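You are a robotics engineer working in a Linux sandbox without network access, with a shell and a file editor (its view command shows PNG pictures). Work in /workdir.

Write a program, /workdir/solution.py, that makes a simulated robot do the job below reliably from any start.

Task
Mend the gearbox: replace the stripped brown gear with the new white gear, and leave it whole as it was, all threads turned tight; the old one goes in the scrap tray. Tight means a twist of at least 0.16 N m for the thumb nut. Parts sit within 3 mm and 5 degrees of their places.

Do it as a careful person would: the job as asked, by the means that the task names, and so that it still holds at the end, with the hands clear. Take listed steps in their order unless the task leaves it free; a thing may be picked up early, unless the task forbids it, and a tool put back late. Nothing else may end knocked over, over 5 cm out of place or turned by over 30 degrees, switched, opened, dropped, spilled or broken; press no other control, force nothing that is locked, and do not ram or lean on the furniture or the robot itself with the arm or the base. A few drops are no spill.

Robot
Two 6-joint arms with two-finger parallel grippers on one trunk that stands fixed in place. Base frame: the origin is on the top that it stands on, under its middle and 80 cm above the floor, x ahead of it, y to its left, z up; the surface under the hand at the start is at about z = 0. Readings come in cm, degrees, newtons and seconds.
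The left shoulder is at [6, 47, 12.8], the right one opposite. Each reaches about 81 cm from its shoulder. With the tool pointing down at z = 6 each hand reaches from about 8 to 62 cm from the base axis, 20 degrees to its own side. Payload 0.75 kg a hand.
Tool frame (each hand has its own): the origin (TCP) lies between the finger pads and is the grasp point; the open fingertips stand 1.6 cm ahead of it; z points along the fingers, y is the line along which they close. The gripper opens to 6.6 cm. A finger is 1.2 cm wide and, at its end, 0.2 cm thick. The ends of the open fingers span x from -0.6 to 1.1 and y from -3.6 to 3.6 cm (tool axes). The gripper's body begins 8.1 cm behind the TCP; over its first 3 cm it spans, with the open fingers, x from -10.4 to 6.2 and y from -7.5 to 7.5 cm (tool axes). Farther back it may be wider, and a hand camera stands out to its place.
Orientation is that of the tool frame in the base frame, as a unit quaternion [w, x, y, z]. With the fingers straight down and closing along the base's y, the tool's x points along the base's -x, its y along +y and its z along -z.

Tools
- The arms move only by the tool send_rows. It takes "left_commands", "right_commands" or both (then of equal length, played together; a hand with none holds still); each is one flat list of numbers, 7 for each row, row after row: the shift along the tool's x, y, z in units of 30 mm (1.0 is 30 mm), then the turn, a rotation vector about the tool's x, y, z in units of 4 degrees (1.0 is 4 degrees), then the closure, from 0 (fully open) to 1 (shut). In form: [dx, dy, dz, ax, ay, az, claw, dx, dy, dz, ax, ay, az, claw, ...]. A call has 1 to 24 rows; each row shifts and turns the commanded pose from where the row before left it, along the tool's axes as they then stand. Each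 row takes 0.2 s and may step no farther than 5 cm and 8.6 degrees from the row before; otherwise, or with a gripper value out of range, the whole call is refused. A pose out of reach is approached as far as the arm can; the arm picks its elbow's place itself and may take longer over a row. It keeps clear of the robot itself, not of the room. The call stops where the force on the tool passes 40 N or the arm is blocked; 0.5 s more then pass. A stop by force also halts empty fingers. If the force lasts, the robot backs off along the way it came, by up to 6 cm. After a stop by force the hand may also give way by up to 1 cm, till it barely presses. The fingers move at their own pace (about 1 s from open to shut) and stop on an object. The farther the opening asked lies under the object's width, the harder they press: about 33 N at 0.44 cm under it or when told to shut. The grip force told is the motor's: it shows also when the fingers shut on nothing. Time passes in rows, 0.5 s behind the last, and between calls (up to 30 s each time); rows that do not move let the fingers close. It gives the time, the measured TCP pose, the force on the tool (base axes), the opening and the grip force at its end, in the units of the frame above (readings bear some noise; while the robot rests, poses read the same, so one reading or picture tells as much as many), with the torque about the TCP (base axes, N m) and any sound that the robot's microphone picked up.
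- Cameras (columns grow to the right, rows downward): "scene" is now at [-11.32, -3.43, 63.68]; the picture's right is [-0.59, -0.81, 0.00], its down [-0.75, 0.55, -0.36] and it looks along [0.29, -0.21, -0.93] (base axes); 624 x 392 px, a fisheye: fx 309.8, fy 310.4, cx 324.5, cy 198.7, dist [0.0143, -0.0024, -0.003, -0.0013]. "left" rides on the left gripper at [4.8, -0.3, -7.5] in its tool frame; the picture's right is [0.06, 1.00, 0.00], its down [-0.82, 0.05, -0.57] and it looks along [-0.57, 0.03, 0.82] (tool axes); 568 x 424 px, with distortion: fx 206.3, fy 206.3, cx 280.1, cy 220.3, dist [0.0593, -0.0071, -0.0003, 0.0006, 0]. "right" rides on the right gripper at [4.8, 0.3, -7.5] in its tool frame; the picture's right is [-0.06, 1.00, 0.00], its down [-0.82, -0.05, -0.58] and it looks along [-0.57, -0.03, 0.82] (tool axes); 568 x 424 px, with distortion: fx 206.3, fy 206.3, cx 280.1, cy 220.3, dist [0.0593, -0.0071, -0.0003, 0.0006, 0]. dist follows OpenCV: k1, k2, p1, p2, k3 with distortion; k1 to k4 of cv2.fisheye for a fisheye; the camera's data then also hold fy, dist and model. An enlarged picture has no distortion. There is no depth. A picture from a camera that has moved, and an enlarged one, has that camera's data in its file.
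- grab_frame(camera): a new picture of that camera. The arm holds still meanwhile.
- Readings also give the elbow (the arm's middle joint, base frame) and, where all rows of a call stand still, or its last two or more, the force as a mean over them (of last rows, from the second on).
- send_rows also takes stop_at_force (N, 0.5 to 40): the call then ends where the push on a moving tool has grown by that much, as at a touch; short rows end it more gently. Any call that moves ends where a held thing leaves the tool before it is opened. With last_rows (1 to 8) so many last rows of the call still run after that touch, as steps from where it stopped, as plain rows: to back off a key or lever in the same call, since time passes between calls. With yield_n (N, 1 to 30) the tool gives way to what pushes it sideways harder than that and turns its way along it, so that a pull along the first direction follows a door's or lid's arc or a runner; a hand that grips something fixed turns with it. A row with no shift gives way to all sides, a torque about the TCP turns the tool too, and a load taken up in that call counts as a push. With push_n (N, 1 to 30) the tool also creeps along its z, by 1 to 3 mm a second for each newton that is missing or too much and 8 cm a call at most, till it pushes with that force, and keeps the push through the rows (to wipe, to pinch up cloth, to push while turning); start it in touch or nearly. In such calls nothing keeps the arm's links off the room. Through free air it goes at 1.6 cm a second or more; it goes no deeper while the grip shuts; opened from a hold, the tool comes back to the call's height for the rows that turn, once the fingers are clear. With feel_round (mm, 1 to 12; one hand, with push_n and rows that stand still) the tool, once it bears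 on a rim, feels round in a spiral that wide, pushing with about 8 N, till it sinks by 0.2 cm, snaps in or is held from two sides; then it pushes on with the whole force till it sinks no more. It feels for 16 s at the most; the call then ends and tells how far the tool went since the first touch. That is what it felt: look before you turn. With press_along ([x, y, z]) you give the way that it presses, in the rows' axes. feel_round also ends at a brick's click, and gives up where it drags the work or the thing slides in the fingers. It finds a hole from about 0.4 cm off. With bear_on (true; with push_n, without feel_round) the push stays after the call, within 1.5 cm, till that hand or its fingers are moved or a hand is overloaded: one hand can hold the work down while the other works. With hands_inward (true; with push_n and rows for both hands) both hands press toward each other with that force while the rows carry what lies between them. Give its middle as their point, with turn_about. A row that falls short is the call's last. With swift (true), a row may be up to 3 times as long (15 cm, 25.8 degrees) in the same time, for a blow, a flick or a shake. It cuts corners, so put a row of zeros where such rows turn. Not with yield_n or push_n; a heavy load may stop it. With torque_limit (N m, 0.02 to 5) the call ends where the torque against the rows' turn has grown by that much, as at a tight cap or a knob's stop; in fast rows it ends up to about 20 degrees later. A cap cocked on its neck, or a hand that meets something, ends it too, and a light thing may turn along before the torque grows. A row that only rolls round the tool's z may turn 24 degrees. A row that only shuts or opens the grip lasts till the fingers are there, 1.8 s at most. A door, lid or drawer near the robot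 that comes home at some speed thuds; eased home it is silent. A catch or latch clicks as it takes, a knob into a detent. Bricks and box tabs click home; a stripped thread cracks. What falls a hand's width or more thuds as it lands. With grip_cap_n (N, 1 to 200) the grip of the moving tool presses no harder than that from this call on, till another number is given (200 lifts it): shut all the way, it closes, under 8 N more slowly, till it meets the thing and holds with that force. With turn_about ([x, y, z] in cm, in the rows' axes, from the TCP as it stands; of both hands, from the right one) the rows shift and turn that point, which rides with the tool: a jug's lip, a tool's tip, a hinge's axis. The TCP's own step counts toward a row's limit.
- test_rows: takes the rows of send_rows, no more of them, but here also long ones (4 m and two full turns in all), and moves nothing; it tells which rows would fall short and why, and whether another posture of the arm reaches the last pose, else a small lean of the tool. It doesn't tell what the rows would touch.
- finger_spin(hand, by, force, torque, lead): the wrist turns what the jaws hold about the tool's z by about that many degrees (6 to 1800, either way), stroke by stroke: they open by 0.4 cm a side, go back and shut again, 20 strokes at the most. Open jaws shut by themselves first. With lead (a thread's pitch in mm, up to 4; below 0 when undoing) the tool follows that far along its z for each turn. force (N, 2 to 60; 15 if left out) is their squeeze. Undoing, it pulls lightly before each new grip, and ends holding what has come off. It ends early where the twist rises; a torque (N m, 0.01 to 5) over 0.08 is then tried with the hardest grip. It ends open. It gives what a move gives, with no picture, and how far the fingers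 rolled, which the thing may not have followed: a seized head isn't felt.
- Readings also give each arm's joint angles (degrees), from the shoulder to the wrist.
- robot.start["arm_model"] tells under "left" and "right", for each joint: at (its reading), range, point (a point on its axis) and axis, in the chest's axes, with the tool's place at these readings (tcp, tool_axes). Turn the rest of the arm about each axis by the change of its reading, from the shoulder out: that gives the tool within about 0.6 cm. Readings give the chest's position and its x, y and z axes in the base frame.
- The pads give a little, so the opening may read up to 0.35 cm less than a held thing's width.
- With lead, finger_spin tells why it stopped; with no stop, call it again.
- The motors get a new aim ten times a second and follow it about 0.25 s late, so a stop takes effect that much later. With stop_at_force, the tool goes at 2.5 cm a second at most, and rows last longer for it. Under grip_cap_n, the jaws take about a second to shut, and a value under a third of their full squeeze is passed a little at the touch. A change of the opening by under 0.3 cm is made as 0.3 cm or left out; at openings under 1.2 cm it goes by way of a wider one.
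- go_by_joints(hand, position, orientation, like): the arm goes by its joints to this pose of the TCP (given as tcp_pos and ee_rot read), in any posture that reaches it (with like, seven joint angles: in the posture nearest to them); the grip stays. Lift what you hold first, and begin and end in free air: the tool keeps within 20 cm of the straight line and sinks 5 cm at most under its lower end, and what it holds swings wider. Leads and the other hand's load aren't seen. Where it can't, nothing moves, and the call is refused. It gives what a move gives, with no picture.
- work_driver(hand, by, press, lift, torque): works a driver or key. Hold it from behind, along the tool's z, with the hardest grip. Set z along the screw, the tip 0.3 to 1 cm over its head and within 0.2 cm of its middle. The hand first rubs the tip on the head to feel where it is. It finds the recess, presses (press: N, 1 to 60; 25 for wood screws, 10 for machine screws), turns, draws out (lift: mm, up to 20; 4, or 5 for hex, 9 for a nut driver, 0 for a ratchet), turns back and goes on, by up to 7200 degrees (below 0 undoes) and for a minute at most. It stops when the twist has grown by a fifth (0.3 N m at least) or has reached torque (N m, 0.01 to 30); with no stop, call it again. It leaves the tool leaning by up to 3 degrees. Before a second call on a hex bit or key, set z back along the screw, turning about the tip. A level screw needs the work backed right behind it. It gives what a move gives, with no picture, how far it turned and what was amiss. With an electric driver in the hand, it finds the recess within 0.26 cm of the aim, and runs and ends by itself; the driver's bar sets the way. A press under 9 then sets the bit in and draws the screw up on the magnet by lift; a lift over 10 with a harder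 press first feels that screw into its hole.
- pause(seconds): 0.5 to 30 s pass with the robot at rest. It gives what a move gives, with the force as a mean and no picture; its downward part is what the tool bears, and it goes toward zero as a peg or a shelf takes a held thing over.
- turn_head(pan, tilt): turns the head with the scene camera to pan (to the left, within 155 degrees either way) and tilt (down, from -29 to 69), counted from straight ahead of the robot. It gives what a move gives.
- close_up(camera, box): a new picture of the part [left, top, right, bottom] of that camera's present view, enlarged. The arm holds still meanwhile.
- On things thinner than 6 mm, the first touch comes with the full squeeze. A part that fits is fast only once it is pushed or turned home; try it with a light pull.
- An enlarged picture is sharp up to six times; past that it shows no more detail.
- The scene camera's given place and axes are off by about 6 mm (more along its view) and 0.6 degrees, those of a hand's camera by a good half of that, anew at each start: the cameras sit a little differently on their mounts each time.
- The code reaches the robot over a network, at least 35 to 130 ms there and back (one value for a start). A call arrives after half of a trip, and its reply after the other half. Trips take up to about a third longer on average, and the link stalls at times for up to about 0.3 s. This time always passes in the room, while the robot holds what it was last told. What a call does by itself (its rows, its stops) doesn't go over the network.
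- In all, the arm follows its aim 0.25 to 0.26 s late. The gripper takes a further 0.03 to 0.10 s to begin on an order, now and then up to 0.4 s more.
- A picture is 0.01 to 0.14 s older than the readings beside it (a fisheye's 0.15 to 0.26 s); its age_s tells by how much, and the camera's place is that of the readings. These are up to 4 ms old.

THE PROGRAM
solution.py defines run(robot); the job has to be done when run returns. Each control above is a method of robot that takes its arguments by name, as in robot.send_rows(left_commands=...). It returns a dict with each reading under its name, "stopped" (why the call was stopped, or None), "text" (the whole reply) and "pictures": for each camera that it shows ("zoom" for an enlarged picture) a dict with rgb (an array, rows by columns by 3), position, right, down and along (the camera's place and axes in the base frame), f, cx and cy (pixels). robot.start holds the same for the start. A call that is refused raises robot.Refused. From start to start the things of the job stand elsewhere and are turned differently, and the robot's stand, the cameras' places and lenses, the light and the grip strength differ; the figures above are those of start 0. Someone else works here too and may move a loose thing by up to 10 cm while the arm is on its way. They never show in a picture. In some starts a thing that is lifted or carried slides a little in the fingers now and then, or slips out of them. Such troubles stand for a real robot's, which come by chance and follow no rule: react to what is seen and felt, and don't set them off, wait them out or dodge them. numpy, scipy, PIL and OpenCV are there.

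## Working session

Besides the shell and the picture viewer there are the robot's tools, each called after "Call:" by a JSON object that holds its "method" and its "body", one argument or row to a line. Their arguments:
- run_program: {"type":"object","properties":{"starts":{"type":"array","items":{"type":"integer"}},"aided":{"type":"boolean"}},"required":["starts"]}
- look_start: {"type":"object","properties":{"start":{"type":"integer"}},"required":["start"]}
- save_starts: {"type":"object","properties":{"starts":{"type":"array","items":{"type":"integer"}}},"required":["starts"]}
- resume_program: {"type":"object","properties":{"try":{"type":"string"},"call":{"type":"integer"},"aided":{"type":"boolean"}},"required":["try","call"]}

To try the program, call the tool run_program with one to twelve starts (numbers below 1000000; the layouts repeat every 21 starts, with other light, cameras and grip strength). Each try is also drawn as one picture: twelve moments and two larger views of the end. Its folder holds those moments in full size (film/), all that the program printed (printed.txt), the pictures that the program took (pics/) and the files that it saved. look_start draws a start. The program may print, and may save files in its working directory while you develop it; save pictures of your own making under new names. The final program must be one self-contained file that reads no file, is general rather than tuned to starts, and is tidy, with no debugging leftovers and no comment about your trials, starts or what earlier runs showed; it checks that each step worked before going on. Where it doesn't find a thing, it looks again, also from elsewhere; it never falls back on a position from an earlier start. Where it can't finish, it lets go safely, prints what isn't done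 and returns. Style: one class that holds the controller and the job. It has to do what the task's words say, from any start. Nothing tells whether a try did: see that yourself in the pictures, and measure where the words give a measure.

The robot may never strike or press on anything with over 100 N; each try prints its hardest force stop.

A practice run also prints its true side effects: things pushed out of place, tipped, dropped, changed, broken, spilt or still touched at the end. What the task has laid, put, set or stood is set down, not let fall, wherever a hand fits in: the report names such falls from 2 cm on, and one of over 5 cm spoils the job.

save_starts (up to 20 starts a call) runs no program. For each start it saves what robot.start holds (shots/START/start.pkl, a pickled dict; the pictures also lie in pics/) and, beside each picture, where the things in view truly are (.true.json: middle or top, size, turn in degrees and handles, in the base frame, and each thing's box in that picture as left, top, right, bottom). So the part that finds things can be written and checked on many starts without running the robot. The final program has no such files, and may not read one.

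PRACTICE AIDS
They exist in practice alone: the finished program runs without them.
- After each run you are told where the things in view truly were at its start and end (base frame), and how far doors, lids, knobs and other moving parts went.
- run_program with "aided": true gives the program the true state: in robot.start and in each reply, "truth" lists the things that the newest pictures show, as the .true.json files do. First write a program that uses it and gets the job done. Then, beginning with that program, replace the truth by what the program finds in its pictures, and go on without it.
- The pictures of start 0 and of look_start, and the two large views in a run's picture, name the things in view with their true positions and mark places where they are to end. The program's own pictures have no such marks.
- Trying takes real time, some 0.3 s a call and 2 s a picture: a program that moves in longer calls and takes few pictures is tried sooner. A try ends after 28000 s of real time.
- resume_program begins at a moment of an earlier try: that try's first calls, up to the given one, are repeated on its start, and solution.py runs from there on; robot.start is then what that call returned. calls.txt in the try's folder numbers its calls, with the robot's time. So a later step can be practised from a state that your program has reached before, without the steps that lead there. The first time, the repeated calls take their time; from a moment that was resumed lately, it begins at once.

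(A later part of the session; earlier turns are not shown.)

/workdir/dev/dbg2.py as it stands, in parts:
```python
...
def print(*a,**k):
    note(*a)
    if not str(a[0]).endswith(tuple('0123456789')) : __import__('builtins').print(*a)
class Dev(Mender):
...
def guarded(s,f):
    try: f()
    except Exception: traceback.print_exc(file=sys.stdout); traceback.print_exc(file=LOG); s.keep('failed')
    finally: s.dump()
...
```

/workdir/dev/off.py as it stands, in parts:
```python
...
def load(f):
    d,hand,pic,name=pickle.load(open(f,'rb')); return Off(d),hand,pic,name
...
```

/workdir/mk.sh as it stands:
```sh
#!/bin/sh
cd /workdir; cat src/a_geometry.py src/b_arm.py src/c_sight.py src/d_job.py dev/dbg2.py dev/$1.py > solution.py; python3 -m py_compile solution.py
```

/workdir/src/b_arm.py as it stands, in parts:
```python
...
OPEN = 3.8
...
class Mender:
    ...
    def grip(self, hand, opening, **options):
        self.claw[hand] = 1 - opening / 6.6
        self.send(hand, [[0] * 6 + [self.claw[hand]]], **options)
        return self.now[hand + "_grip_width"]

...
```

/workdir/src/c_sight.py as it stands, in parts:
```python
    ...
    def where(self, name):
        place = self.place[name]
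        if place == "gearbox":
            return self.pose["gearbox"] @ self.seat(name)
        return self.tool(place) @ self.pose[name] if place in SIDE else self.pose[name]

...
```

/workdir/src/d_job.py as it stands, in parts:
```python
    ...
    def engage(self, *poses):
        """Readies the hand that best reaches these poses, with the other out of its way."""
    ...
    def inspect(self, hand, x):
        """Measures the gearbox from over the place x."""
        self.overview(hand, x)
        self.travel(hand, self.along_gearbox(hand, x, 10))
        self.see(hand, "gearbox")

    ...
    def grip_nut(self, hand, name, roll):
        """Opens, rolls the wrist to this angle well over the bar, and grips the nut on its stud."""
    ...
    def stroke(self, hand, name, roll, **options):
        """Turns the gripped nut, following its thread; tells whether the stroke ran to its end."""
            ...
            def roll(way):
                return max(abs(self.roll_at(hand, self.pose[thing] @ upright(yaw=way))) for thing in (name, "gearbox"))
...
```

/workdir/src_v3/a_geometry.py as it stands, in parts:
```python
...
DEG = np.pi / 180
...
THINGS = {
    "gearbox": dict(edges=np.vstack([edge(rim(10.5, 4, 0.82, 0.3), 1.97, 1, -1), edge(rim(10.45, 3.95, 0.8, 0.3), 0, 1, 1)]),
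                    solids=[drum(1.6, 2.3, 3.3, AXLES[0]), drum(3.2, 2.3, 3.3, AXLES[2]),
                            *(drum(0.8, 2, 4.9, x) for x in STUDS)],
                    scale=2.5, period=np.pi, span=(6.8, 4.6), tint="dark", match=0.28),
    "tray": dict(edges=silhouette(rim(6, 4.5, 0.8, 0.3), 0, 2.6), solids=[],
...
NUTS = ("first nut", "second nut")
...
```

Call:
{"method": "run_program", "body": {
  "starts": [222,223,224,225,226,227,228,229,230,231,232,233]
}}

```text
start 222: the program ran to its end; ended at 691 s after 488 calls; force stops 0; side effects: none; picture: runs/029_start222/film.png
truly, at the start (base frame, cm): gearbox base middle [22.6, 21.2, 3.4], turned -98.0 degrees; brass pinion middle [23.3, 26.6, 3.5], turned -98.0 degrees; white gear middle [23.3, 1.9, 1.2], turned 152.0 degrees; black output wheel middle [22.1, 17.4, 3.5], turned -98.0 degrees; bearing bar middle [22.6, 21.2, 5.3], turned -98.0 degrees; thumb nut middle [23.8, 29.9, 6.4], turned -98.0 degrees; thumb nut middle [21.4, 12.5, 6.4], turned -98.0 degrees; stripped brown gear middle [22.8, 22.8, 3.5], turned -90.0 degrees; scrap tray top [15.1, -14.2, 0.4], turned 128.0 degrees; spray bottle trigger middle [38.7, -44.1, 22.5], turned to -0.0 degrees (shut 0.0, open 20.0); spray bottle middle [40.0, -47.5, 13.5], turned -70.0 degrees; index table disc middle [61.5, -38.0, 7.3], turned to 0.0 degrees (shut 0.0, open 360.0); dowel pin middle [36.4, 38.9, 2.9], turned -90.0 degrees; dowel pin middle [36.4, 44.1, 2.9], turned -90.0 degrees; sponge middle [26.0, -47.0, 1.6]; dowel pin middle [41.6, 38.9, 2.9], turned -90.0 degrees
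truly, at the end (base frame, cm): gearbox base middle [22.6, 21.2, 3.4], turned -98.0 degrees; brass pinion middle [23.3, 26.6, 3.5], turned -98.0 degrees; white gear middle [22.8, 22.8, 3.5], turned 105.0 degrees; black output wheel middle [22.1, 17.4, 3.5], turned -98.0 degrees; bearing bar middle [22.6, 21.3, 5.3], turned -98.0 degrees; thumb nut middle [23.8, 29.9, 6.3], turned 146.0 degrees; thumb nut middle [21.4, 12.5, 6.3], turned 159.0 degrees; stripped brown gear middle [14.9, -14.0, 1.6], turned -83.0 degrees; scrap tray top [15.1, -14.2, 0.4], turned 128.0 degrees; spray bottle trigger middle [38.7, -44.1, 22.5], turned to -0.0 degrees (shut 0.0, open 20.0); dowel pin middle [36.4, 38.9, 2.9], turned -90.0 degrees; sponge middle [26.0, -47.0, 1.6]; spray bottle middle [40.0, -47.5, 13.5], turned -70.0 degrees; usb stick middle [34.0, 25.0, 0.4], turned -94.0 degrees; dowel pin middle [41.6, 38.9, 2.9], turned -90.0 degrees; pin stand middle [39.0, 41.5, 0.9], turned -90.0 degrees
truly, parts that move: spray bottle trigger turns from 0 (shut) to 20 (open) degrees: -0 at the start, -0 to -0 on the way, -0 at the end; index table disc turns from 0 (shut) to 360 (open) degrees: 0 at the start, 0 to 0 on the way, 0 at the end; bench scale tare button slides from 0 (shut) to 2 (open) mm: -0 at the start, -0 to -0 on the way, -0 at the end
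The gearbox is mended.

start 223: the program ran to its end; ended at 725 s after 489 calls; force stops 0; side effects: none; picture: runs/029_start223/film.png
truly, at the start (base frame, cm): gearbox base middle [21.4, -17.2, 3.4], turned -101.0 degrees; brass pinion middle [22.4, -11.9, 3.5], turned -101.0 degrees; white gear middle [15.9, 0.4, 1.2], turned -164.0 degrees; black output wheel middle [20.6, -20.9, 3.5], turned -101.0 degrees; bearing bar middle [21.4, -17.2, 5.3], turned -101.0 degrees; thumb nut middle [23.1, -8.6, 6.4], turned -101.0 degrees; thumb nut middle [19.7, -25.8, 6.4], turned -101.0 degrees; stripped brown gear middle [21.7, -15.6, 3.5], turned -94.0 degrees; scrap tray top [5.9, -25.1, 0.4], turned -3.0 degrees; spray bottle trigger middle [38.7, -59.1, 22.5], turned to -0.0 degrees (shut 0.0, open 20.0); bench scale tare button middle [33.9, -25.5, 1.9], slid to -0.0 (shut 0.0, open 0.2); steel parts dish middle [39.0, -39.0, 2.1], turned -90.0 degrees; dowel pin middle [41.6, 29.1, 2.9], turned -90.0 degrees; dowel pin middle [36.4, 29.1, 2.9], turned -90.0 degrees; pin stand middle [39.0, 26.5, 0.9], turned -90.0 degrees; dowel pin middle [41.6, 23.9, 2.9], turned -90.0 degrees
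truly, at the end (base frame, cm): gearbox base middle [21.4, -17.2, 3.4], turned -101.0 degrees; brass pinion middle [22.4, -11.9, 3.5], turned -101.0 degrees; white gear middle [21.6, -15.6, 3.5], turned -169.0 degrees; black output wheel middle [20.6, -20.9, 3.5], turned -101.0 degrees; bearing bar middle [21.3, -17.2, 5.3], turned -101.0 degrees; thumb nut middle [23.1, -8.6, 6.3], turned -160.0 degrees; thumb nut middle [19.7, -25.8, 6.3], turned -144.0 degrees; stripped brown gear middle [6.6, -25.2, 1.6], turned -78.0 degrees; scrap tray top [5.9, -25.1, 0.4], turned -3.0 degrees; dowel pin middle [36.4, 29.1, 2.9], turned -90.0 degrees; steel parts dish middle [39.0, -39.0, 2.1], turned -90.0 degrees; dowel pin middle [36.4, 23.9, 2.9], turned -90.0 degrees; dowel pin middle [41.6, 29.1, 2.9], turned -90.0 degrees; pin stand middle [39.0, 26.5, 0.9], turned -90.0 degrees; dowel pin middle [41.6, 23.9, 2.9], turned -90.0 degrees; scrap tray middle [5.9, -25.1, 1.3], turned -3.0 degrees
truly, parts that move: spray bottle trigger turns from 0 (shut) to 20 (open) degrees: -0 at the start, -0 to -0 on the way, -0 at the end; bench scale tare button slides from 0 (shut) to 2 (open) mm: -0 at the start, -0 to -0 on the way, -0 at the end
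The gearbox is mended.

start 224: the program ran to its end; ended at 721 s after 522 calls; force stops 0; side effects: none; picture: runs/029_start224/film.png
truly, at the start (base frame, cm): gearbox base middle [17.9, -5.7, 3.4], turned -151.0 degrees; brass pinion middle [22.6, -3.0, 3.5], turned -151.0 degrees; white gear middle [8.2, 20.1, 1.2], turned -33.0 degrees; black output wheel middle [14.6, -7.5, 3.5], turned -151.0 degrees; bearing bar middle [17.9, -5.7, 5.3], turned -151.0 degrees; thumb nut middle [25.6, -1.4, 6.4], turned -151.0 degrees; thumb nut middle [10.2, -10.0, 6.4], turned -151.0 degrees; stripped brown gear middle [19.3, -4.9, 3.5], turned -143.0 degrees; scrap tray top [0.0, -21.0, 0.4], turned -90.0 degrees; usb stick middle [34.5, 9.5, 0.4], turned -87.0 degrees; spray bottle trigger middle [38.7, -49.1, 22.5], turned to -0.0 degrees (shut 0.0, open 20.0); usb stick middle [40.0, 10.0, 0.4], turned -96.0 degrees; bench scale tare button middle [33.9, -15.5, 1.9], slid to -0.0 (shut 0.0, open 0.2); bench scale middle [42.5, -10.0, 0.9], turned -90.0 degrees; steel parts dish middle [39.0, -29.0, 2.1], turned -90.0 degrees; usb stick middle [45.5, 10.0, 0.4], turned -82.0 degrees
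truly, at the end (base frame, cm): gearbox base middle [17.9, -5.7, 3.4], turned -151.0 degrees; brass pinion middle [22.7, -3.1, 3.5], turned -151.0 degrees; white gear middle [19.3, -5.0, 3.5], turned -99.0 degrees; black output wheel middle [14.6, -7.6, 3.5], turned -152.0 degrees; bearing bar middle [17.9, -5.8, 5.3], turned -151.0 degrees; thumb nut middle [25.6, -1.5, 6.3], turned 102.0 degrees; thumb nut middle [10.2, -10.0, 6.3], turned 74.0 degrees; stripped brown gear middle [0.0, -21.1, 1.6], turned -73.0 degrees; scrap tray top [0.0, -21.0, 0.4], turned -90.0 degrees; dowel pin middle [36.4, 33.9, 2.9], turned -90.0 degrees; dowel pin middle [36.4, 39.1, 2.9], turned -90.0 degrees; pin stand middle [39.0, 36.5, 0.9], turned -90.0 degrees; sponge middle [26.0, -52.0, 1.6]; dowel pin middle [41.6, 33.9, 2.9], turned -90.0 degrees; dowel pin middle [41.6, 39.1, 2.9], turned -90.0 degrees; steel parts dish middle [39.0, -29.0, 2.1], turned -90.0 degrees
truly, parts that move: spray bottle trigger turns from 0 (shut) to 20 (open) degrees: -0 at the start, -0 to -0 on the way, -0 at the end; bench scale tare button slides from 0 (shut) to 2 (open) mm: -0 at the start, -0 to -0 on the way, -0 at the end
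The gearbox is mended.

start 225: the program ran to its end; ended at 727 s after 523 calls; force stops 0; side effects: none; picture: runs/029_start225/film.png
truly, at the start (base frame, cm): gearbox base middle [18.8, -10.1, 3.4], turned -113.0 degrees; brass pinion middle [20.9, -5.1, 3.5], turned -113.0 degrees; white gear middle [9.1, 7.5, 1.2], turned -54.0 degrees; black output wheel middle [17.3, -13.6, 3.5], turned -113.0 degrees; bearing bar middle [18.8, -10.1, 5.3], turned -113.0 degrees; thumb nut middle [22.3, -2.0, 6.4], turned -113.0 degrees; thumb nut middle [15.4, -18.2, 6.4], turned -113.0 degrees; stripped brown gear middle [19.5, -8.6, 3.5], turned -106.0 degrees; scrap tray top [0.0, -21.0, 0.4], turned -90.0 degrees; dowel pin middle [41.6, 39.1, 2.9], turned -90.0 degrees; dowel pin middle [36.4, 39.1, 2.9], turned -90.0 degrees; dowel pin middle [41.6, 33.9, 2.9], turned -90.0 degrees; dowel pin middle [36.4, 33.9, 2.9], turned -90.0 degrees; pin stand middle [39.0, 36.5, 0.9], turned -90.0 degrees; spray bottle middle [40.0, -52.5, 13.5], turned -70.0 degrees; steel parts dish middle [39.0, -29.0, 2.1], turned -90.0 degrees
truly, at the end (base frame, cm): gearbox base middle [18.8, -10.1, 3.4], turned -113.0 degrees; brass pinion middle [21.0, -5.1, 3.5], turned -113.0 degrees; white gear middle [19.5, -8.6, 3.5], turned -165.0 degrees; black output wheel middle [17.3, -13.6, 3.5], turned -113.0 degrees; bearing bar middle [18.9, -10.1, 5.3], turned -113.0 degrees; thumb nut middle [22.3, -2.0, 6.3], turned 173.0 degrees; thumb nut middle [15.4, -18.2, 6.3], turned -172.0 degrees; stripped brown gear middle [0.0, -21.2, 1.6], turned -75.0 degrees; scrap tray top [0.0, -21.0, 0.4], turned -90.0 degrees; dowel pin middle [36.4, 33.9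, 2.9], turned -90.0 degrees; dowel pin middle [36.4, 39.1, 2.9], turned -90.0 degrees; pin stand middle [39.0, 36.5, 0.9], turned -90.0 degrees; sponge middle [26.0, -52.0, 1.6]; dowel pin middle [41.6, 33.9, 2.9], turned -90.0 degrees; dowel pin middle [41.6, 39.1, 2.9], turned -90.0 degrees; steel parts dish middle [39.0, -29.0, 2.1], turned -90.0 degrees
truly, parts that move: bench scale tare button slides from 0 (shut) to 2 (open) mm: -0 at the start, -0 to -0 on the way, -0 at the end
The gearbox is mended.

start 226: the program ran to its end; ended at 702 s after 512 calls; force stops 0; side effects: none; picture: runs/029_start226/film.png
truly, at the start (base frame, cm): gearbox base middle [19.2, -10.2, 3.4], turned -134.0 degrees; brass pinion middle [22.9, -6.3, 3.5], turned -134.0 degrees; white gear middle [25.8, 6.1, 1.2], turned -161.0 degrees; black output wheel middle [16.5, -13.0, 3.5], turned -134.0 degrees; bearing bar middle [19.2, -10.2, 5.3], turned -134.0 degrees; thumb nut middle [25.3, -3.9, 6.4], turned -134.0 degrees; thumb nut middle [13.1, -16.6, 6.4], turned -134.0 degrees; stripped brown gear middle [20.3, -9.1, 3.5], turned -126.0 degrees; scrap tray top [0.0, -16.0, 0.4], turned -90.0 degrees; spray bottle trigger middle [38.7, -44.1, 22.5], turned to -0.0 degrees (shut 0.0, open 20.0); bench scale tare button middle [33.9, -10.5, 1.9], slid to -0.0 (shut 0.0, open 0.2); bench scale middle [42.5, -5.0, 0.9], turned -90.0 degrees; usb stick middle [34.5, 14.5, 0.4], turned -87.0 degrees; spray bottle middle [40.0, -47.5, 13.5], turned -70.0 degrees; usb stick middle [40.0, 15.0, 0.4], turned -96.0 degrees; sponge middle [26.0, -47.0, 1.6]
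truly, at the end (base frame, cm): gearbox base middle [19.3, -10.3, 3.4], turned -134.0 degrees; brass pinion middle [23.1, -6.4, 3.5], turned -134.0 degrees; white gear middle [20.4, -9.2, 3.5], turned 158.0 degrees; black output wheel middle [16.6, -13.1, 3.5], turned -135.0 degrees; bearing bar middle [19.2, -10.4, 5.3], turned -134.0 degrees; thumb nut middle [25.4, -4.0, 6.3], turned 133.0 degrees; thumb nut middle [13.1, -16.7, 6.3], turned 137.0 degrees; stripped brown gear middle [0.3, -16.2, 1.6], turned -73.0 degrees; scrap tray top [0.0, -16.0, 0.4], turned -90.0 degrees; spray bottle trigger middle [38.7, -44.1, 22.5], turned to -0.0 degrees (shut 0.0, open 20.0); sponge middle [26.0, -47.0, 1.6]; dowel pin middle [36.4, 38.9, 2.9], turned -90.0 degrees; dowel pin middle [36.4, 44.1, 2.9], turned -90.0 degrees; spray bottle middle [40.0, -47.5, 13.5], turned -70.0 degrees; usb stick middle [34.0, 25.0, 0.4], turned -94.0 degrees; dowel pin middle [41.6, 38.9, 2.9], turned -90.0 degrees
truly, parts that move: spray bottle trigger turns from 0 (shut) to 20 (open) degrees: -0 at the start, -0 to -0 on the way, -0 at the end; bench scale tare button slides from 0 (shut) to 2 (open) mm: -0 at the start, -0 to -0 on the way, -0 at the end
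The gearbox is mended.

start 227: the program ran to its end; ended at 782 s after 551 calls; force stops 0; side effects: none; picture: runs/029_start227/film.png
truly, at the start (base frame, cm): gearbox base middle [14.1, -21.5, 3.4], turned -104.0 degrees; brass pinion middle [15.5, -16.3, 3.5], turned -104.0 degrees; white gear middle [21.2, 14.2, 1.2], turned -99.0 degrees; black output wheel middle [13.2, -25.2, 3.5], turned -104.0 degrees; bearing bar middle [14.1, -21.5, 5.3], turned -104.0 degrees; thumb nut middle [16.3, -13.0, 6.4], turned -104.0 degrees; thumb nut middle [11.9, -30.1, 6.4], turned -104.0 degrees; stripped brown gear middle [14.5, -20.0, 3.5], turned -97.0 degrees; scrap tray top [0.0, -21.0, 0.4], turned -90.0 degrees; dowel pin middle [41.6, 39.1, 2.9], turned -90.0 degrees; dowel pin middle [36.4, 39.1, 2.9], turned -90.0 degrees; dowel pin middle [41.6, 33.9, 2.9], turned -90.0 degrees; dowel pin middle [36.4, 33.9, 2.9], turned -90.0 degrees; pin stand middle [39.0, 36.5, 0.9], turned -90.0 degrees; spray bottle trigger middle [38.7, -49.1, 22.5], turned to -0.0 degrees (shut 0.0, open 20.0); steel parts dish middle [39.0, -29.0, 2.1], turned -90.0 degrees
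truly, at the end (base frame, cm): gearbox base middle [14.1, -21.5, 3.4], turned -104.0 degrees; brass pinion middle [15.5, -16.3, 3.5], turned -104.0 degrees; white gear middle [14.5, -20.0, 3.5], turned -127.0 degrees; black output wheel middle [13.1, -25.2, 3.5], turned -104.0 degrees; bearing bar middle [14.1, -21.5, 5.3], turned -104.0 degrees; thumb nut middle [16.3, -13.0, 6.3], turned -166.0 degrees; thumb nut middle [11.9, -30.0, 6.3], turned -147.0 degrees; stripped brown gear middle [0.1, -21.0, 1.6], turned -75.0 degrees; scrap tray top [0.0, -21.0, 0.4], turned -90.0 degrees; dowel pin middle [36.4, 33.9, 2.9], turned -90.0 degrees; dowel pin middle [36.4, 39.1, 2.9], turned -90.0 degrees; pin stand middle [39.0, 36.5, 0.9], turned -90.0 degrees; sponge middle [26.0, -52.0, 1.6]; dowel pin middle [41.6, 33.9, 2.9], turned -90.0 degrees; dowel pin middle [41.6, 39.1, 2.9], turned -90.0 degrees; steel parts dish middle [39.0, -29.0, 2.1], turned -90.0 degrees
truly, parts that move: spray bottle trigger turns from 0 (shut) to 20 (open) degrees: -0 at the start, -0 to -0 on the way, -0 at the end; bench scale tare button slides from 0 (shut) to 2 (open) mm: -0 at the start, -0 to -0 on the way, -0 at the end
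Trouble: the white gear isn't seen where it should be.
The gearbox is mended.

start 228: the program ran to its end; ended at 750 s after 528 calls; force stops 0; side effects: none; picture: runs/029_start228/film.png
truly, at the start (base frame, cm): gearbox base middle [22.8, -16.6, 3.4], turned -95.0 degrees; brass pinion middle [23.2, -11.1, 3.5], turned -95.0 degrees; white gear middle [6.0, 19.7, 1.2], turned -130.0 degrees; black output wheel middle [22.5, -20.4, 3.5], turned -95.0 degrees; bearing bar middle [22.8, -16.6, 5.3], turned -95.0 degrees; thumb nut middle [23.5, -7.8, 6.4], turned -95.0 degrees; thumb nut middle [22.1, -25.3, 6.4], turned -95.0 degrees; stripped brown gear middle [22.9, -15.0, 3.5], turned -87.0 degrees; scrap tray top [0.0, -21.0, 0.4], turned -90.0 degrees; spray bottle trigger middle [38.7, -49.1, 22.5], turned to -0.0 degrees (shut 0.0, open 20.0); dowel pin middle [41.6, 39.1, 2.9], turned -90.0 degrees; dowel pin middle [36.4, 39.1, 2.9], turned -90.0 degrees; dowel pin middle [41.6, 33.9, 2.9], turned -90.0 degrees; dowel pin middle [36.4, 33.9, 2.9], turned -90.0 degrees; pin stand middle [39.0, 36.5, 0.9], turned -90.0 degrees; spray bottle middle [40.0, -52.5, 13.5], turned -70.0 degrees
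truly, at the end (base frame, cm): gearbox base middle [22.8, -16.6, 3.4], turned -95.0 degrees; brass pinion middle [23.3, -11.2, 3.5], turned -95.0 degrees; white gear middle [22.9, -14.9, 3.5], turned -132.0 degrees; black output wheel middle [22.5, -20.4, 3.5], turned -95.0 degrees; bearing bar middle [22.8, -16.6, 5.3], turned -95.0 degrees; thumb nut middle [23.5, -7.8, 6.3], turned -160.0 degrees; thumb nut middle [22.1, -25.3, 6.3], turned -96.0 degrees; stripped brown gear middle [0.0, -21.0, 1.6], turned -72.0 degrees; scrap tray top [0.0, -21.0, 0.4], turned -90.0 degrees; dowel pin middle [36.4, 33.9, 2.9], turned -90.0 degrees; dowel pin middle [36.4, 39.1, 2.9], turned -90.0 degrees; pin stand middle [39.0, 36.5, 0.9], turned -90.0 degrees; dowel pin middle [41.6, 33.9, 2.9], turned -90.0 degrees; sponge middle [26.0, -52.0, 1.6]; steel parts dish middle [39.0, -29.0, 2.1], turned -90.0 degrees; dowel pin middle [41.6, 39.1, 2.9], turned -90.0 degrees
truly, parts that move: spray bottle trigger turns from 0 (shut) to 20 (open) degrees: -0 at the start, -0 to -0 on the way, -0 at the end; bench scale tare button slides from 0 (shut) to 2 (open) mm: -0 at the start, -0 to -0 on the way, -0 at the end
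The gearbox is mended.

start 229: the program ran to its end; ended at 769 s after 541 calls; force stops 0; side effects: none; picture: runs/029_start229/film.png
truly, at the start (base frame, cm): gearbox base middle [18.3, -12.7, 3.4], turned -51.0 degrees; brass pinion middle [14.9, -8.4, 3.5], turned -51.0 degrees; white gear middle [8.6, 7.6, 1.2], turned 146.0 degrees; black output wheel middle [20.7, -15.7, 3.5], turned -51.0 degrees; bearing bar middle [18.3, -12.7, 5.3], turned -51.0 degrees; thumb nut middle [12.8, -5.8, 6.4], turned -51.0 degrees; thumb nut middle [23.8, -19.6, 6.4], turned -51.0 degrees; stripped brown gear middle [17.3, -11.4, 3.5], turned -44.0 degrees; scrap tray top [0.0, -21.0, 0.4], turned -90.0 degrees; spray bottle trigger middle [38.7, -49.1, 22.5], turned to -0.0 degrees (shut 0.0, open 20.0); dowel pin middle [41.6, 39.1, 2.9], turned -90.0 degrees; dowel pin middle [36.4, 39.1, 2.9], turned -90.0 degrees; dowel pin middle [41.6, 33.9, 2.9], turned -90.0 degrees; dowel pin middle [36.4, 33.9, 2.9], turned -90.0 degrees; pin stand middle [39.0, 36.5, 0.9], turned -90.0 degrees; spray bottle middle [40.0, -52.5, 13.5], turned -70.0 degrees
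truly, at the end (base frame, cm): gearbox base middle [18.3, -12.7, 3.4], turned -52.0 degrees; brass pinion middle [14.9, -8.5, 3.5], turned -52.0 degrees; white gear middle [17.3, -11.4, 3.5], turned -74.0 degrees; black output wheel middle [20.6, -15.7, 3.5], turned -52.0 degrees; bearing bar middle [18.3, -12.8, 5.3], turned -52.0 degrees; thumb nut middle [12.8, -5.8, 6.3], turned -100.0 degrees; thumb nut middle [23.7, -19.6, 6.3], turned -149.0 degrees; stripped brown gear middle [0.0, -21.1, 1.6], turned -75.0 degrees; scrap tray top [0.0, -21.0, 0.4], turned -90.0 degrees; dowel pin middle [36.4, 33.9, 2.9], turned -90.0 degrees; dowel pin middle [36.4, 39.1, 2.9], turned -90.0 degrees; pin stand middle [39.0, 36.5, 0.9], turned -90.0 degrees; steel parts dish middle [39.0, -29.0, 2.1], turned -90.0 degrees; dowel pin middle [41.6, 33.9, 2.9], turned -90.0 degrees; sponge middle [26.0, -52.0, 1.6]; dowel pin middle [41.6, 39.1, 2.9], turned -90.0 degrees
truly, parts that move: spray bottle trigger turns from 0 (shut) to 20 (open) degrees: -0 at the start, -0 to -0 on the way, -0 at the end; bench scale tare button slides from 0 (shut) to 2 (open) mm: -0 at the start, -0 to -0 on the way, -0 at the end
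Trouble: the white gear isn't seen where it should be.
The gearbox is mended.

start 230: the program ran to its end; ended at 692 s after 499 calls; force stops 0; side effects: none; picture: runs/029_start230/film.png
truly, at the start (base frame, cm): gearbox base middle [15.1, -9.4, 3.4], turned -72.0 degrees; white gear middle [21.8, 14.9, 1.2], turned -66.0 degrees; black output wheel middle [16.3, -13.0, 3.5], turned -72.0 degrees; bearing bar middle [15.1, -9.4, 5.3], turned -72.0 degrees; thumb nut middle [12.4, -1.0, 6.4], turned -72.0 degrees; thumb nut middle [17.9, -17.8, 6.4], turned -72.0 degrees; stripped brown gear middle [14.6, -7.9, 3.5], turned -64.0 degrees; scrap tray top [0.0, -21.0, 0.4], turned -90.0 degrees; spray bottle trigger middle [38.7, -49.1, 22.5], turned to -0.0 degrees (shut 0.0, open 20.0); dowel pin middle [41.6, 39.1, 2.9], turned -90.0 degrees; dowel pin middle [36.4, 39.1, 2.9], turned -90.0 degrees; dowel pin middle [41.6, 33.9, 2.9], turned -90.0 degrees; dowel pin middle [36.4, 33.9, 2.9], turned -90.0 degrees; pin stand middle [39.0, 36.5, 0.9], turned -90.0 degrees; spray bottle middle [40.0, -52.5, 13.5], turned -70.0 degrees; sponge middle [26.0, -52.0, 1.6]
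truly, at the end (base frame, cm): gearbox base middle [15.1, -9.4, 3.4], turned -72.0 degrees; white gear middle [14.6, -7.9, 3.5], turned -34.0 degrees; black output wheel middle [16.3, -13.0, 3.5], turned -72.0 degrees; bearing bar middle [15.1, -9.5, 5.3], turned -72.0 degrees; thumb nut middle [12.4, -1.0, 6.3], turned -130.0 degrees; thumb nut middle [17.8, -17.8, 6.3], turned -101.0 degrees; stripped brown gear middle [0.2, -21.4, 1.6], turned -75.0 degrees; scrap tray top [0.0, -21.0, 0.4], turned -90.0 degrees; dowel pin middle [36.4, 33.9, 2.9], turned -90.0 degrees; dowel pin middle [36.4, 39.1, 2.9], turned -90.0 degrees; sponge middle [26.0, -52.0, 1.6]; pin stand middle [39.0, 36.5, 0.9], turned -90.0 degrees; steel parts dish middle [39.0, -29.0, 2.1], turned -90.0 degrees; dowel pin middle [41.6, 33.9, 2.9], turned -90.0 degrees; dowel pin middle [41.6, 39.1, 2.9], turned -90.0 degrees; spray bottle middle [40.0, -52.5, 13.5], turned -70.0 degrees
truly, parts that move: spray bottle trigger turns from 0 (shut) to 20 (open) degrees: -0 at the start, -0 to -0 on the way, -0 at the end; bench scale tare button slides from 0 (shut) to 2 (open) mm: -0 at the start, -0 to -0 on the way, -0 at the end
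The gearbox is mended.

start 231: the program ran to its end; ended at 792 s after 543 calls; force stops 0; side effects: none; picture: runs/029_start231/film.png
truly, at the start (base frame, cm): gearbox base middle [19.4, -9.4, 3.4], turned -101.0 degrees; brass pinion middle [20.5, -4.1, 3.5], turned -101.0 degrees; white gear middle [15.1, 19.3, 1.2], turned 13.0 degrees; black output wheel middle [18.7, -13.1, 3.5], turned -101.0 degrees; bearing bar middle [19.4, -9.4, 5.3], turned -101.0 degrees; thumb nut middle [21.2, -0.8, 6.4], turned -101.0 degrees; thumb nut middle [17.7, -18.0, 6.4], turned -101.0 degrees; stripped brown gear middle [19.7, -7.8, 3.5], turned -94.0 degrees; scrap tray top [0.0, -21.0, 0.4], turned -90.0 degrees; spray bottle trigger middle [38.7, -49.1, 22.5], turned to -0.0 degrees (shut 0.0, open 20.0); usb stick middle [34.5, 9.5, 0.4], turned -87.0 degrees; bench scale tare button middle [33.9, -15.5, 1.9], slid to -0.0 (shut 0.0, open 0.2); usb stick middle [40.0, 10.0, 0.4], turned -96.0 degrees; spray bottle middle [40.0, -52.5, 13.5], turned -70.0 degrees; bench scale middle [42.5, -10.0, 0.9], turned -90.0 degrees; usb stick middle [45.5, 10.0, 0.4], turned -82.0 degrees
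truly, at the end (base frame, cm): gearbox base middle [19.4, -9.4, 3.4], turned -101.0 degrees; brass pinion middle [20.5, -4.1, 3.5], turned -101.0 degrees; white gear middle [19.7, -7.9, 3.5], turned -19.0 degrees; black output wheel middle [18.7, -13.1, 3.5], turned -101.0 degrees; bearing bar middle [19.4, -9.4, 5.3], turned -101.0 degrees; thumb nut middle [21.2, -0.8, 6.3], turned -145.0 degrees; thumb nut middle [17.7, -18.0, 6.3], turned 156.0 degrees; stripped brown gear middle [0.0, -21.1, 1.6], turned -75.0 degrees; scrap tray top [0.0, -21.0, 0.4], turned -90.0 degrees; dowel pin middle [36.4, 33.9, 2.9], turned -90.0 degrees; dowel pin middle [36.4, 39.1, 2.9], turned -90.0 degrees; pin stand middle [39.0, 36.5, 0.9], turned -90.0 degrees; dowel pin middle [41.6, 33.9, 2.9], turned -90.0 degrees; sponge middle [26.0, -52.0, 1.6]; dowel pin middle [41.6, 39.1, 2.9], turned -90.0 degrees; steel parts dish middle [39.0, -29.0, 2.1], turned -90.0 degrees
truly, parts that move: spray bottle trigger turns from 0 (shut) to 20 (open) degrees: -0 at the start, -0 to -0 on the way, -0 at the end; bench scale tare button slides from 0 (shut) to 2 (open) mm: -0 at the start, -0 to -0 on the way, -0 at the end
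The gearbox is mended.

start 232: the program ran to its end; ended at 754 s after 513 calls; force stops 0; side effects: none; picture: runs/029_start232/film.png
truly, at the start (base frame, cm): gearbox base middle [18.0, -4.0, 3.4], turned -110.0 degrees; brass pinion middle [19.8, 1.1, 3.5], turned -110.0 degrees; white gear middle [3.7, -12.4, 1.2], turned -106.0 degrees; black output wheel middle [16.7, -7.6, 3.5], turned -110.0 degrees; bearing bar middle [18.0, -4.0, 5.3], turned -110.0 degrees; thumb nut middle [20.9, 4.3, 6.4], turned -110.0 degrees; thumb nut middle [15.0, -12.3, 6.4], turned -110.0 degrees; stripped brown gear middle [18.5, -2.5, 3.5], turned -102.0 degrees; scrap tray top [14.0, -30.2, 0.4], turned 80.0 degrees; spray bottle trigger middle [38.7, -69.1, 22.5], turned to -0.0 degrees (shut 0.0, open 20.0); bench scale tare button middle [33.9, -35.5, 1.9], slid to -0.0 (shut 0.0, open 0.2); steel parts dish middle [39.0, -49.0, 2.1], turned -90.0 degrees; bench scale middle [42.5, -30.0, 0.9], turned -90.0 degrees; spray bottle middle [40.0, -72.5, 13.5], turned -70.0 degrees; scrap tray middle [14.0, -30.2, 1.3], turned 80.0 degrees; dowel pin middle [41.6, 19.1, 2.9], turned -90.0 degrees
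truly, at the end (base frame, cm): gearbox base middle [18.0, -4.0, 3.4], turned -110.0 degrees; brass pinion middle [19.8, 1.1, 3.5], turned -110.0 degrees; white gear middle [18.5, -2.5, 3.5], turned 18.0 degrees; black output wheel middle [16.7, -7.6, 3.5], turned -110.0 degrees; bearing bar middle [17.9, -4.1, 5.3], turned -110.0 degrees; thumb nut middle [20.9, 4.3, 6.3], turned 147.0 degrees; thumb nut middle [15.0, -12.3, 6.3], turned 162.0 degrees; stripped brown gear middle [14.2, -29.9, 1.6], turned -97.0 degrees; scrap tray top [14.0, -30.2, 0.4], turned 80.0 degrees; bench scale tare button middle [33.9, -35.5, 1.9], slid to -0.0 (shut 0.0, open 0.2); scrap tray middle [14.0, -30.2, 1.3], turned 80.0 degrees; dowel pin middle [36.4, 19.1, 2.9], turned -90.0 degrees; bench scale middle [42.5, -30.0, 0.9], turned -90.0 degrees; steel parts dish middle [39.0, -49.0, 2.1], turned -90.0 degrees; dowel pin middle [36.4, 13.9, 2.9], turned -90.0 degrees; pin stand middle [39.0, 16.5, 0.9], turned -90.0 degrees
truly, parts that move: spray bottle trigger turns from 0 (shut) to 20 (open) degrees: -0 at the start, -0 to -0 on the way, -0 at the end; bench scale tare button slides from 0 (shut) to 2 (open) mm: -0 at the start, -0 to -0 on the way, -0 at the end
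The gearbox is mended.

start 233: the program ran to its end; ended at 775 s after 536 calls; force stops 0; side effects: none; picture: runs/029_start233/film.png
truly, at the start (base frame, cm): gearbox base middle [17.4, 6.3, 3.4], turned -49.0 degrees; brass pinion middle [13.8, 10.4, 3.5], turned -49.0 degrees; white gear middle [4.7, 22.7, 1.2], turned -62.0 degrees; black output wheel middle [19.9, 3.5, 3.5], turned -49.0 degrees; bearing bar middle [17.4, 6.3, 5.3], turned -49.0 degrees; thumb nut middle [11.5, 12.9, 6.4], turned -49.0 degrees; thumb nut middle [23.2, -0.3, 6.4], turned -49.0 degrees; stripped brown gear middle [16.3, 7.5, 3.5], turned -41.0 degrees; scrap tray top [10.6, -19.9, 0.4], turned -109.0 degrees; bench scale middle [42.5, -10.0, 0.9], turned -90.0 degrees; bench scale tare button middle [33.9, -15.5, 1.9], slid to -0.0 (shut 0.0, open 0.2); usb stick middle [34.5, 9.5, 0.4], turned -87.0 degrees; usb stick middle [40.0, 10.0, 0.4], turned -96.0 degrees; dowel pin middle [36.4, 33.9, 2.9], turned -90.0 degrees; usb stick middle [45.5, 10.0, 0.4], turned -82.0 degrees; dowel pin middle [41.6, 33.9, 2.9], turned -90.0 degrees
truly, at the end (base frame, cm): gearbox base middle [17.4, 6.4, 3.4], turned -49.0 degrees; brass pinion middle [13.8, 10.4, 3.5], turned -49.0 degrees; white gear middle [16.3, 7.6, 3.5], turned 4.0 degrees; black output wheel middle [19.9, 3.5, 3.5], turned -49.0 degrees; bearing bar middle [17.4, 6.4, 5.3], turned -49.0 degrees; thumb nut middle [11.5, 13.0, 6.3], turned -78.0 degrees; thumb nut middle [23.2, -0.2, 6.3], turned -93.0 degrees; stripped brown gear middle [10.7, -19.9, 1.6], turned -80.0 degrees; scrap tray top [10.6, -19.9, 0.4], turned -109.0 degrees; dowel pin middle [36.4, 33.9, 2.9],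 turned -90.0 degrees; dowel pin middle [36.4, 39.1, 2.9], turned -90.0 degrees; sponge middle [26.0, -52.0, 1.6]; pin stand middle [39.0, 36.5, 0.9], turned -90.0 degrees; steel parts dish middle [39.0, -29.0, 2.1], turned -90.0 degrees; dowel pin middle [41.6, 33.9, 2.9], turned -90.0 degrees; dowel pin middle [41.6, 39.1, 2.9], turned -90.0 degrees
truly, parts that move: bench scale tare button slides from 0 (shut) to 2 (open) mm: -0 at the start, -0 to -0 on the way, -0 at the end; spray bottle trigger turns from 0 (shut) to 20 (open) degrees: -0 at the start, -0 to -0 on the way, -0 at the end
The gearbox is mended.
```

```bash
cd /workdir; cat > dev/e17.py <<'EOF'

def run(robot):
    s=Dev(robot,STATE); s.missed=set()
    def f():
        for name in NUTS:
            hand=s.engage(s.where(name)); s.inspect(hand,THINGS[name]['seat'][0])
            s.grip_nut(hand,name,-100*DEG); T=[]; r0=s.roll(hand)
            for k in range(22):
                s.stroke(hand,name,s.roll(hand)+(2.5 if k<14 else 10)*DEG); T.append('%.0f:%.2f'%((s.roll(hand)-r0)/DEG,s.now[hand+'_wrist_torque'][2]))
            __import__('builtins').print(name,hand,' '.join(T),'.'); s.grip(hand,OPEN)
    guarded(s,f)
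STATE='024_start108/state_541.pkl'
EOF
./mk.sh e17
```

```text
(no output)
```

Call:
{"method": "resume_program", "body": {
  "try": "024_start108",
  "call": 541,
  "aided": true
}}

```text
start 108: the program ran to its end; ended at 819 s after 75 calls; force stops 0; side effects: gb nut1 is still touched; picture: runs/030_start108/film.png
truly, at the start (base frame, cm): gearbox base middle [18.6, 5.0, 3.4], turned -71.0 degrees; brass pinion middle [16.8, 10.1, 3.5], turned -71.0 degrees; white gear middle [6.3, 26.6, 1.2], turned 45.0 degrees; black output wheel middle [19.9, 1.4, 3.5], turned -71.0 degrees; bearing bar middle [18.6, 5.0, 5.3], turned -71.0 degrees; thumb nut middle [15.7, 13.3, 6.4], turned -71.0 degrees; thumb nut middle [21.5, -3.4, 6.4], turned -71.0 degrees; stripped brown gear middle [18.1, 6.5, 3.5], turned -63.0 degrees; scrap tray top [0.0, -16.0, 0.4], turned -90.0 degrees; bench scale tare button middle [33.9, -10.5, 1.9], slid to -0.0 (shut 0.0, open 0.2); bench scale middle [42.5, -5.0, 0.9], turned -90.0 degrees; usb stick middle [34.0, 25.0, 0.4], turned -94.0 degrees; usb stick middle [39.5, 24.5, 0.4], turned -85.0 degrees; usb stick middle [34.5, 14.5, 0.4], turned -87.0 degrees; dowel pin middle [36.4, 38.9, 2.9], turned -90.0 degrees; usb stick middle [40.0, 15.0, 0.4], turned -96.0 degrees
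truly, at the end (base frame, cm): gearbox base middle [18.7, 5.1, 3.4], turned -71.0 degrees; brass pinion middle [16.9, 10.3, 3.5], turned -71.0 degrees; white gear middle [18.2, 6.7, 3.5], turned 71.0 degrees; black output wheel middle [19.9, 1.5, 3.5], turned -71.0 degrees; bearing bar middle [18.7, 5.2, 5.3], turned -71.0 degrees; thumb nut middle [15.9, 13.5, 6.4], turned -42.0 degrees; thumb nut middle [21.5, -3.2, 6.4], turned 39.0 degrees; stripped brown gear middle [-0.7, -16.1, 1.6], turned 60.0 degrees; scrap tray top [0.0, -16.0, 0.4], turned -90.0 degrees; bench scale tare button middle [33.9, -10.5, 1.9], slid to -0.0 (shut 0.0, open 0.2); dowel pin middle [36.4, 38.9, 2.9], turned -90.0 degrees; usb stick middle [34.5, 14.5, 0.4], turned -87.0 degrees; bench scale middle [42.5, -5.0, 0.9], turned -90.0 degrees; dowel pin middle [36.4, 44.1, 2.9], turned -90.0 degrees; usb stick middle [34.0, 25.0, 0.4], turned -94.0 degrees; dowel pin middle [41.6, 38.9, 2.9], turned -90.0 degrees
truly, parts that move: bench scale tare button slides from 0 (shut) to 2 (open) mm: -0 at the start, -0 to -0 on the way, -0 at the end; spray bottle trigger turns from 0 (shut) to 20 (open) degrees: -0 at the start, -0 to -0 on the way, -0 at the end
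first nut left 3:-0.25 4:-0.25 7:-0.20 10:-0.27 12:-0.30 14:-0.28 16:-0.34 19:-0.25 21:-0.25 24:-0.22 27:-0.15 29:-0.18 32:-0.17 34:-0.17 45:-0.10 54:-0.11 64:-0.11 75:-0.09 85:-0.05 94:-0.09 104:-0.06 115:-0.03 .
second nut right 1:-0.30 4:-0.24 6:-0.25 9:-0.22 12:-0.21 14:-0.13 17:-0.17 19:-0.14 22:-0.09 24:-0.13 27:-0.06 29:-0.09 32:-0.07 35:-0.08 44:0.01 54:-0.02 63:-0.09 73:-0.08 83:-0.04 92:-0.05 102:-0.02 112:-0.04 .
```

```bash
cd /workdir; sed -i "s#state_541#state_8#" dev/e17.py; ./mk.sh e17
```

```text
(no output)
```

Call:
{"method": "resume_program", "body": {
  "try": "024_start108",
  "call": 8,
  "aided": true
}}

```text
start 108: the program ran to its end; ended at 93 s after 89 calls; force stops 0; side effects: none; picture: runs/031_start108/film.png
truly, at the start (base frame, cm): gearbox base middle [18.6, 5.0, 3.4], turned -71.0 degrees; brass pinion middle [16.8, 10.1, 3.5], turned -71.0 degrees; white gear middle [6.3, 26.6, 1.2], turned 45.0 degrees; black output wheel middle [19.9, 1.4, 3.5], turned -71.0 degrees; bearing bar middle [18.6, 5.0, 5.3], turned -71.0 degrees; thumb nut middle [15.7, 13.3, 6.4], turned -71.0 degrees; thumb nut middle [21.5, -3.4, 6.4], turned -71.0 degrees; stripped brown gear middle [18.1, 6.5, 3.5], turned -63.0 degrees; scrap tray top [0.0, -16.0, 0.4], turned -90.0 degrees; bench scale tare button middle [33.9, -10.5, 1.9], slid to -0.0 (shut 0.0, open 0.2); bench scale middle [42.5, -5.0, 0.9], turned -90.0 degrees; usb stick middle [34.0, 25.0, 0.4], turned -94.0 degrees; usb stick middle [39.5, 24.5, 0.4], turned -85.0 degrees; usb stick middle [34.5, 14.5, 0.4], turned -87.0 degrees; dowel pin middle [36.4, 38.9, 2.9], turned -90.0 degrees; usb stick middle [40.0, 15.0, 0.4], turned -96.0 degrees
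truly, at the end (base frame, cm): gearbox base middle [18.8, 5.0, 3.4], turned -70.0 degrees; brass pinion middle [16.9, 10.1, 3.5], turned -70.0 degrees; white gear middle [6.3, 26.6, 1.2], turned 45.0 degrees; black output wheel middle [20.1, 1.5, 3.5], turned -70.0 degrees; bearing bar middle [18.8, 5.0, 5.3], turned -70.0 degrees; thumb nut middle [15.7, 13.3, 6.4], turned 46.0 degrees; thumb nut middle [21.8, -3.2, 6.4], turned 41.0 degrees; stripped brown gear middle [18.2, 6.6, 3.5], turned -62.0 degrees; scrap tray top [0.0, -16.0, 0.4], turned -90.0 degrees; bench scale tare button middle [33.9, -10.5, 1.9], slid to -0.0 (shut 0.0, open 0.2); usb stick middle [34.5, 14.5, 0.4], turned -87.0 degrees; bench scale middle [42.5, -5.0, 0.9], turned -90.0 degrees; dowel pin middle [36.4, 38.9, 2.9], turned -90.0 degrees; dowel pin middle [36.4, 44.1, 2.9], turned -90.0 degrees; usb stick middle [34.0, 25.0, 0.4], turned -94.0 degrees; dowel pin middle [41.6, 38.9, 2.9], turned -90.0 degrees
truly, parts that move: bench scale tare button slides from 0 (shut) to 2 (open) mm: -0 at the start, -0 to -0 on the way, -0 at the end; spray bottle trigger turns from 0 (shut) to 20 (open) degrees: -0 at the start, -0 to -0 on the way, -0 at the end
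first nut left 2:-0.13 4:-0.12 8:-0.09 10:-0.11 12:-0.04 15:-0.05 18:-0.08 20:-0.10 23:-0.04 25:-0.07 27:-0.10 30:-0.10 32:-0.06 35:-0.06 45:-0.07 54:-0.06 65:-0.05 74:-0.06 84:-0.05 94:-0.07 104:-0.05 114:-0.06 .
second nut right 2:-0.07 5:-0.08 7:-0.07 10:-0.09 13:-0.02 15:-0.04 18:-0.06 21:-0.06 23:-0.06 25:-0.10 28:-0.03 30:-0.07 33:-0.04 36:-0.02 46:-0.05 56:0.01 65:-0.06 76:-0.05 85:-0.04 95:-0.03 105:-0.03 114:-0.07 .
```

```bash
cd /workdir; python3 - <<'EOF'
import glob,pickle,numpy as np
for f in sorted(glob.glob('runs/02[248]_start*/log.pkl')):
    L=pickle.load(open(f,'rb')); out={}
    for n,k,r in L:
        if n=='send_rows' and k.get('swift'):
            h='left' if 'left_commands' in k else 'right'
            rows=np.reshape(k[h+'_commands'],(-1,7))
            if rows[0,6]<0.9: out.setdefault(h,[]).append(abs(r[h+'_wrist_torque'][2]))
    print(f[5:-8],{h:'n%d med %.3f sd %.3f'%(len(v),np.median(v),np.std(v)) for h,v in out.items()})
EOF
```

```text
022_start20 {'right': 'n31 med 0.040 sd 0.026'}
022_start41 {'right': 'n30 med 0.040 sd 0.018'}
022_start43 {'left': 'n15 med 0.050 sd 0.018', 'right': 'n15 med 0.040 sd 0.018'}
022_start44 {'left': 'n31 med 0.050 sd 0.021'}
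022_start45 {'left': 'n15 med 0.040 sd 0.020', 'right': 'n15 med 0.050 sd 0.017'}
022_start46 {'right': 'n30 med 0.050 sd 0.025'}
022_start47 {'left': 'n30 med 0.040 sd 0.019'}
022_start48 {'left': 'n30 med 0.040 sd 0.022'}
022_start49 {'left': 'n30 med 0.030 sd 0.022'}
022_start50 {'right': 'n30 med 0.040 sd 0.020'}
022_start51 {'right': 'n30 med 0.030 sd 0.019'}
022_start52 {'right': 'n30 med 0.040 sd 0.021'}
024_start101 {'right': 'n30 med 0.040 sd 0.017'}
024_start105 {'right': 'n30 med 0.040 sd 0.021'}
024_start108 {'left': 'n15 med 0.030 sd 0.014', 'right': 'n15 med 0.040 sd 0.016'}
024_start110 {'left': 'n30 med 0.045 sd 0.020'}
028_start210 {'left': 'n7 med 0.040 sd 0.014', 'right': 'n23 med 0.040 sd 0.021'}
028_start212 {'left': 'n22 med 0.040 sd 0.024', 'right': 'n8 med 0.045 sd 0.017'}
028_start218 {'right': 'n30 med 0.035 sd 0.025'}
```

```bash
cd /workdir; python3 - <<'EOF'
import glob,re,collections
sh=collections.defaultdict(list)
for f in sorted(glob.glob('runs/02[0124]_start*/dev.txt')):
    t=open(f).read()
    H=re.findall(r'HEIGHT (.*?) felt ([\d.]+)',t)
    if len(H)!=6: print(f[5:-8],[(a[:5],b) for a,b in H])
    for m in re.finditer(r'\[(\d+)\] (\w+(?: \w+)?) +n +(\d+) share ([\d.]+) surprise ([\d.]+)',t):
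        sh[m[2].replace('first ','').replace('second ','')].append((float(m[4]),float(m[5]),f[5:-8]+':'+m[1]))
import numpy as np
for k,v in sh.items():
    a=np.array([x[0] for x in v]); print(k,len(v),'share pct 1,5,50',np.percentile(a,[1,5,50]).round(2),'n<.55',(a<.55).sum(),'accepted low',[(x[0],x[2]) for x in sorted(v) if .55<=x[0]<.7][:8], 'surprise>4',[(x[1],x[2]) for x in v if x[1]>4 and x[0]>=.55][:6])
EOF
```

```text
020_start11 [('white', '5.55'), ('white', '4.56'), ('white', '2.34'), ('bar', '5.89'), ('bar', '4.94'), ('first', '6.37'), ('secon', '6.32')]
020_start6 []
021_start14 [('white', '5.56'), ('white', '4.67'), ('white', '2.41'), ('bar', '5.99'), ('bar', '4.97'), ('first', '6.34'), ('secon', '6.33')]
021_start19 [('white', '4.55'), ('white', '2.36'), ('bar', '6.08'), ('bar', '4.92'), ('first', '6.33'), ('secon', '6.72'), ('secon', '6.32')]
021_start29 [('white', '4.60'), ('white', '2.38'), ('bar', '5.87'), ('bar', '4.94'), ('first', '6.41'), ('secon', '6.81'), ('secon', '6.40')]
022_start44 [('white', '4.57'), ('white', '2.38'), ('bar', '6.03'), ('bar', '4.94'), ('first', '6.82'), ('first', '6.36'), ('secon', '6.37')]
022_start46 [('white', '4.75'), ('white', '2.36'), ('bar', '6.72'), ('bar', '5.87'), ('bar', '4.92'), ('first', '6.37'), ('secon', '6.35')]
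022_start47 [('white', '5.52'), ('white', '4.36'), ('white', '2.35'), ('bar', '5.81'), ('bar', '4.94'), ('first', '6.38'), ('secon', '6.67'), ('secon', '6.35')]
022_start51 [('white', '4.49'), ('white', '2.31'), ('bar', '5.93'), ('bar', '4.90'), ('first', '6.86'), ('first', '6.32'), ('secon', '6.72'), ('secon', '6.68'), ('secon', '6.35')]
024_start105 [('white', '5.54'), ('white', '4.55'), ('white', '2.40'), ('bar', '5.94'), ('bar', '4.95'), ('first', '6.33'), ('secon', '6.33')]
fingers 118 share pct 1,5,50 [0.93 0.93 0.93] n<.55 0 accepted low [] surprise>4 []
gearbox 1504 share pct 1,5,50 [0.38 0.75 0.98] n<.55 31 accepted low [(0.55, '020_start10:227'), (0.56, '021_start6:272'), (0.57, '022_start46:333'), (0.58, '020_start11:238'), (0.59, '020_start11:234'), (0.61, '022_start49:43'), (0.61, '022_start49:26'), (0.62, '021_start16:32')] surprise>4 []
nut 276 share pct 1,5,50 [0.   0.79 0.94] n<.55 9 accepted low [(0.65, '020_start7:291')] surprise>4 []
bar 147 share pct 1,5,50 [0.01 0.71 0.93] n<.55 6 accepted low [(0.67, '020_start7:262'), (0.69, '022_start44:314')] surprise>4 []
tray 31 share pct 1,5,50 [0.83 0.84 0.95] n<.55 0 accepted low [] surprise>4 []
brown gear 68 share pct 1,5,50 [0.   0.58 0.72] n<.55 3 accepted low [(0.58, '021_start6:192'), (0.58, '021_start6:194'), (0.63, '022_start45:244'), (0.66, '022_start50:205'), (0.66, '020_start7:203'), (0.67, '021_start30:180'), (0.67, '022_start49:252'), (0.67, '022_start49:234')] surprise>4 []
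white gear 150 share pct 1,5,50 [0.65 0.83 0.95] n<.55 0 accepted low [(0.61, '020_start5:237'), (0.65, '020_start12:226'), (0.65, '020_start10:240'), (0.66, '020_start7:232')] surprise>4 []
```

```bash
cd /workdir; python3 - <<'EOF'
import glob,re
for f in sorted(glob.glob('runs/02[012478]_start*/dev.txt')):
    t=open(f).read()
    if 'scrap brown' not in t: continue
    p=t.split('===== scrap brown gear')[1].split('=====')[0]
    print(f[5:-8],' '.join('%s%s:%s'%('T' if m[2]=='tray' else 'b',m[1],m[4]) for m in re.finditer(r'\[(\d+)\] (tray|brown gear) +n +(\d+) share ([\d.]+)',p)))
EOF
```

```text
020_start10 T174:0.96 b182:0.68
020_start11 T178:0.89 b186:0.73
020_start12 b171:0.78 b182:0.83 b184:0.80 T190:1.00 b198:0.75
020_start5 b177:0.74 b188:0.68 b190:0.70 T196:0.84 b204:0.79Traceback (most recent call last):
  File "<stdin>", line 5, in <module>
IndexError: list index out of range
```

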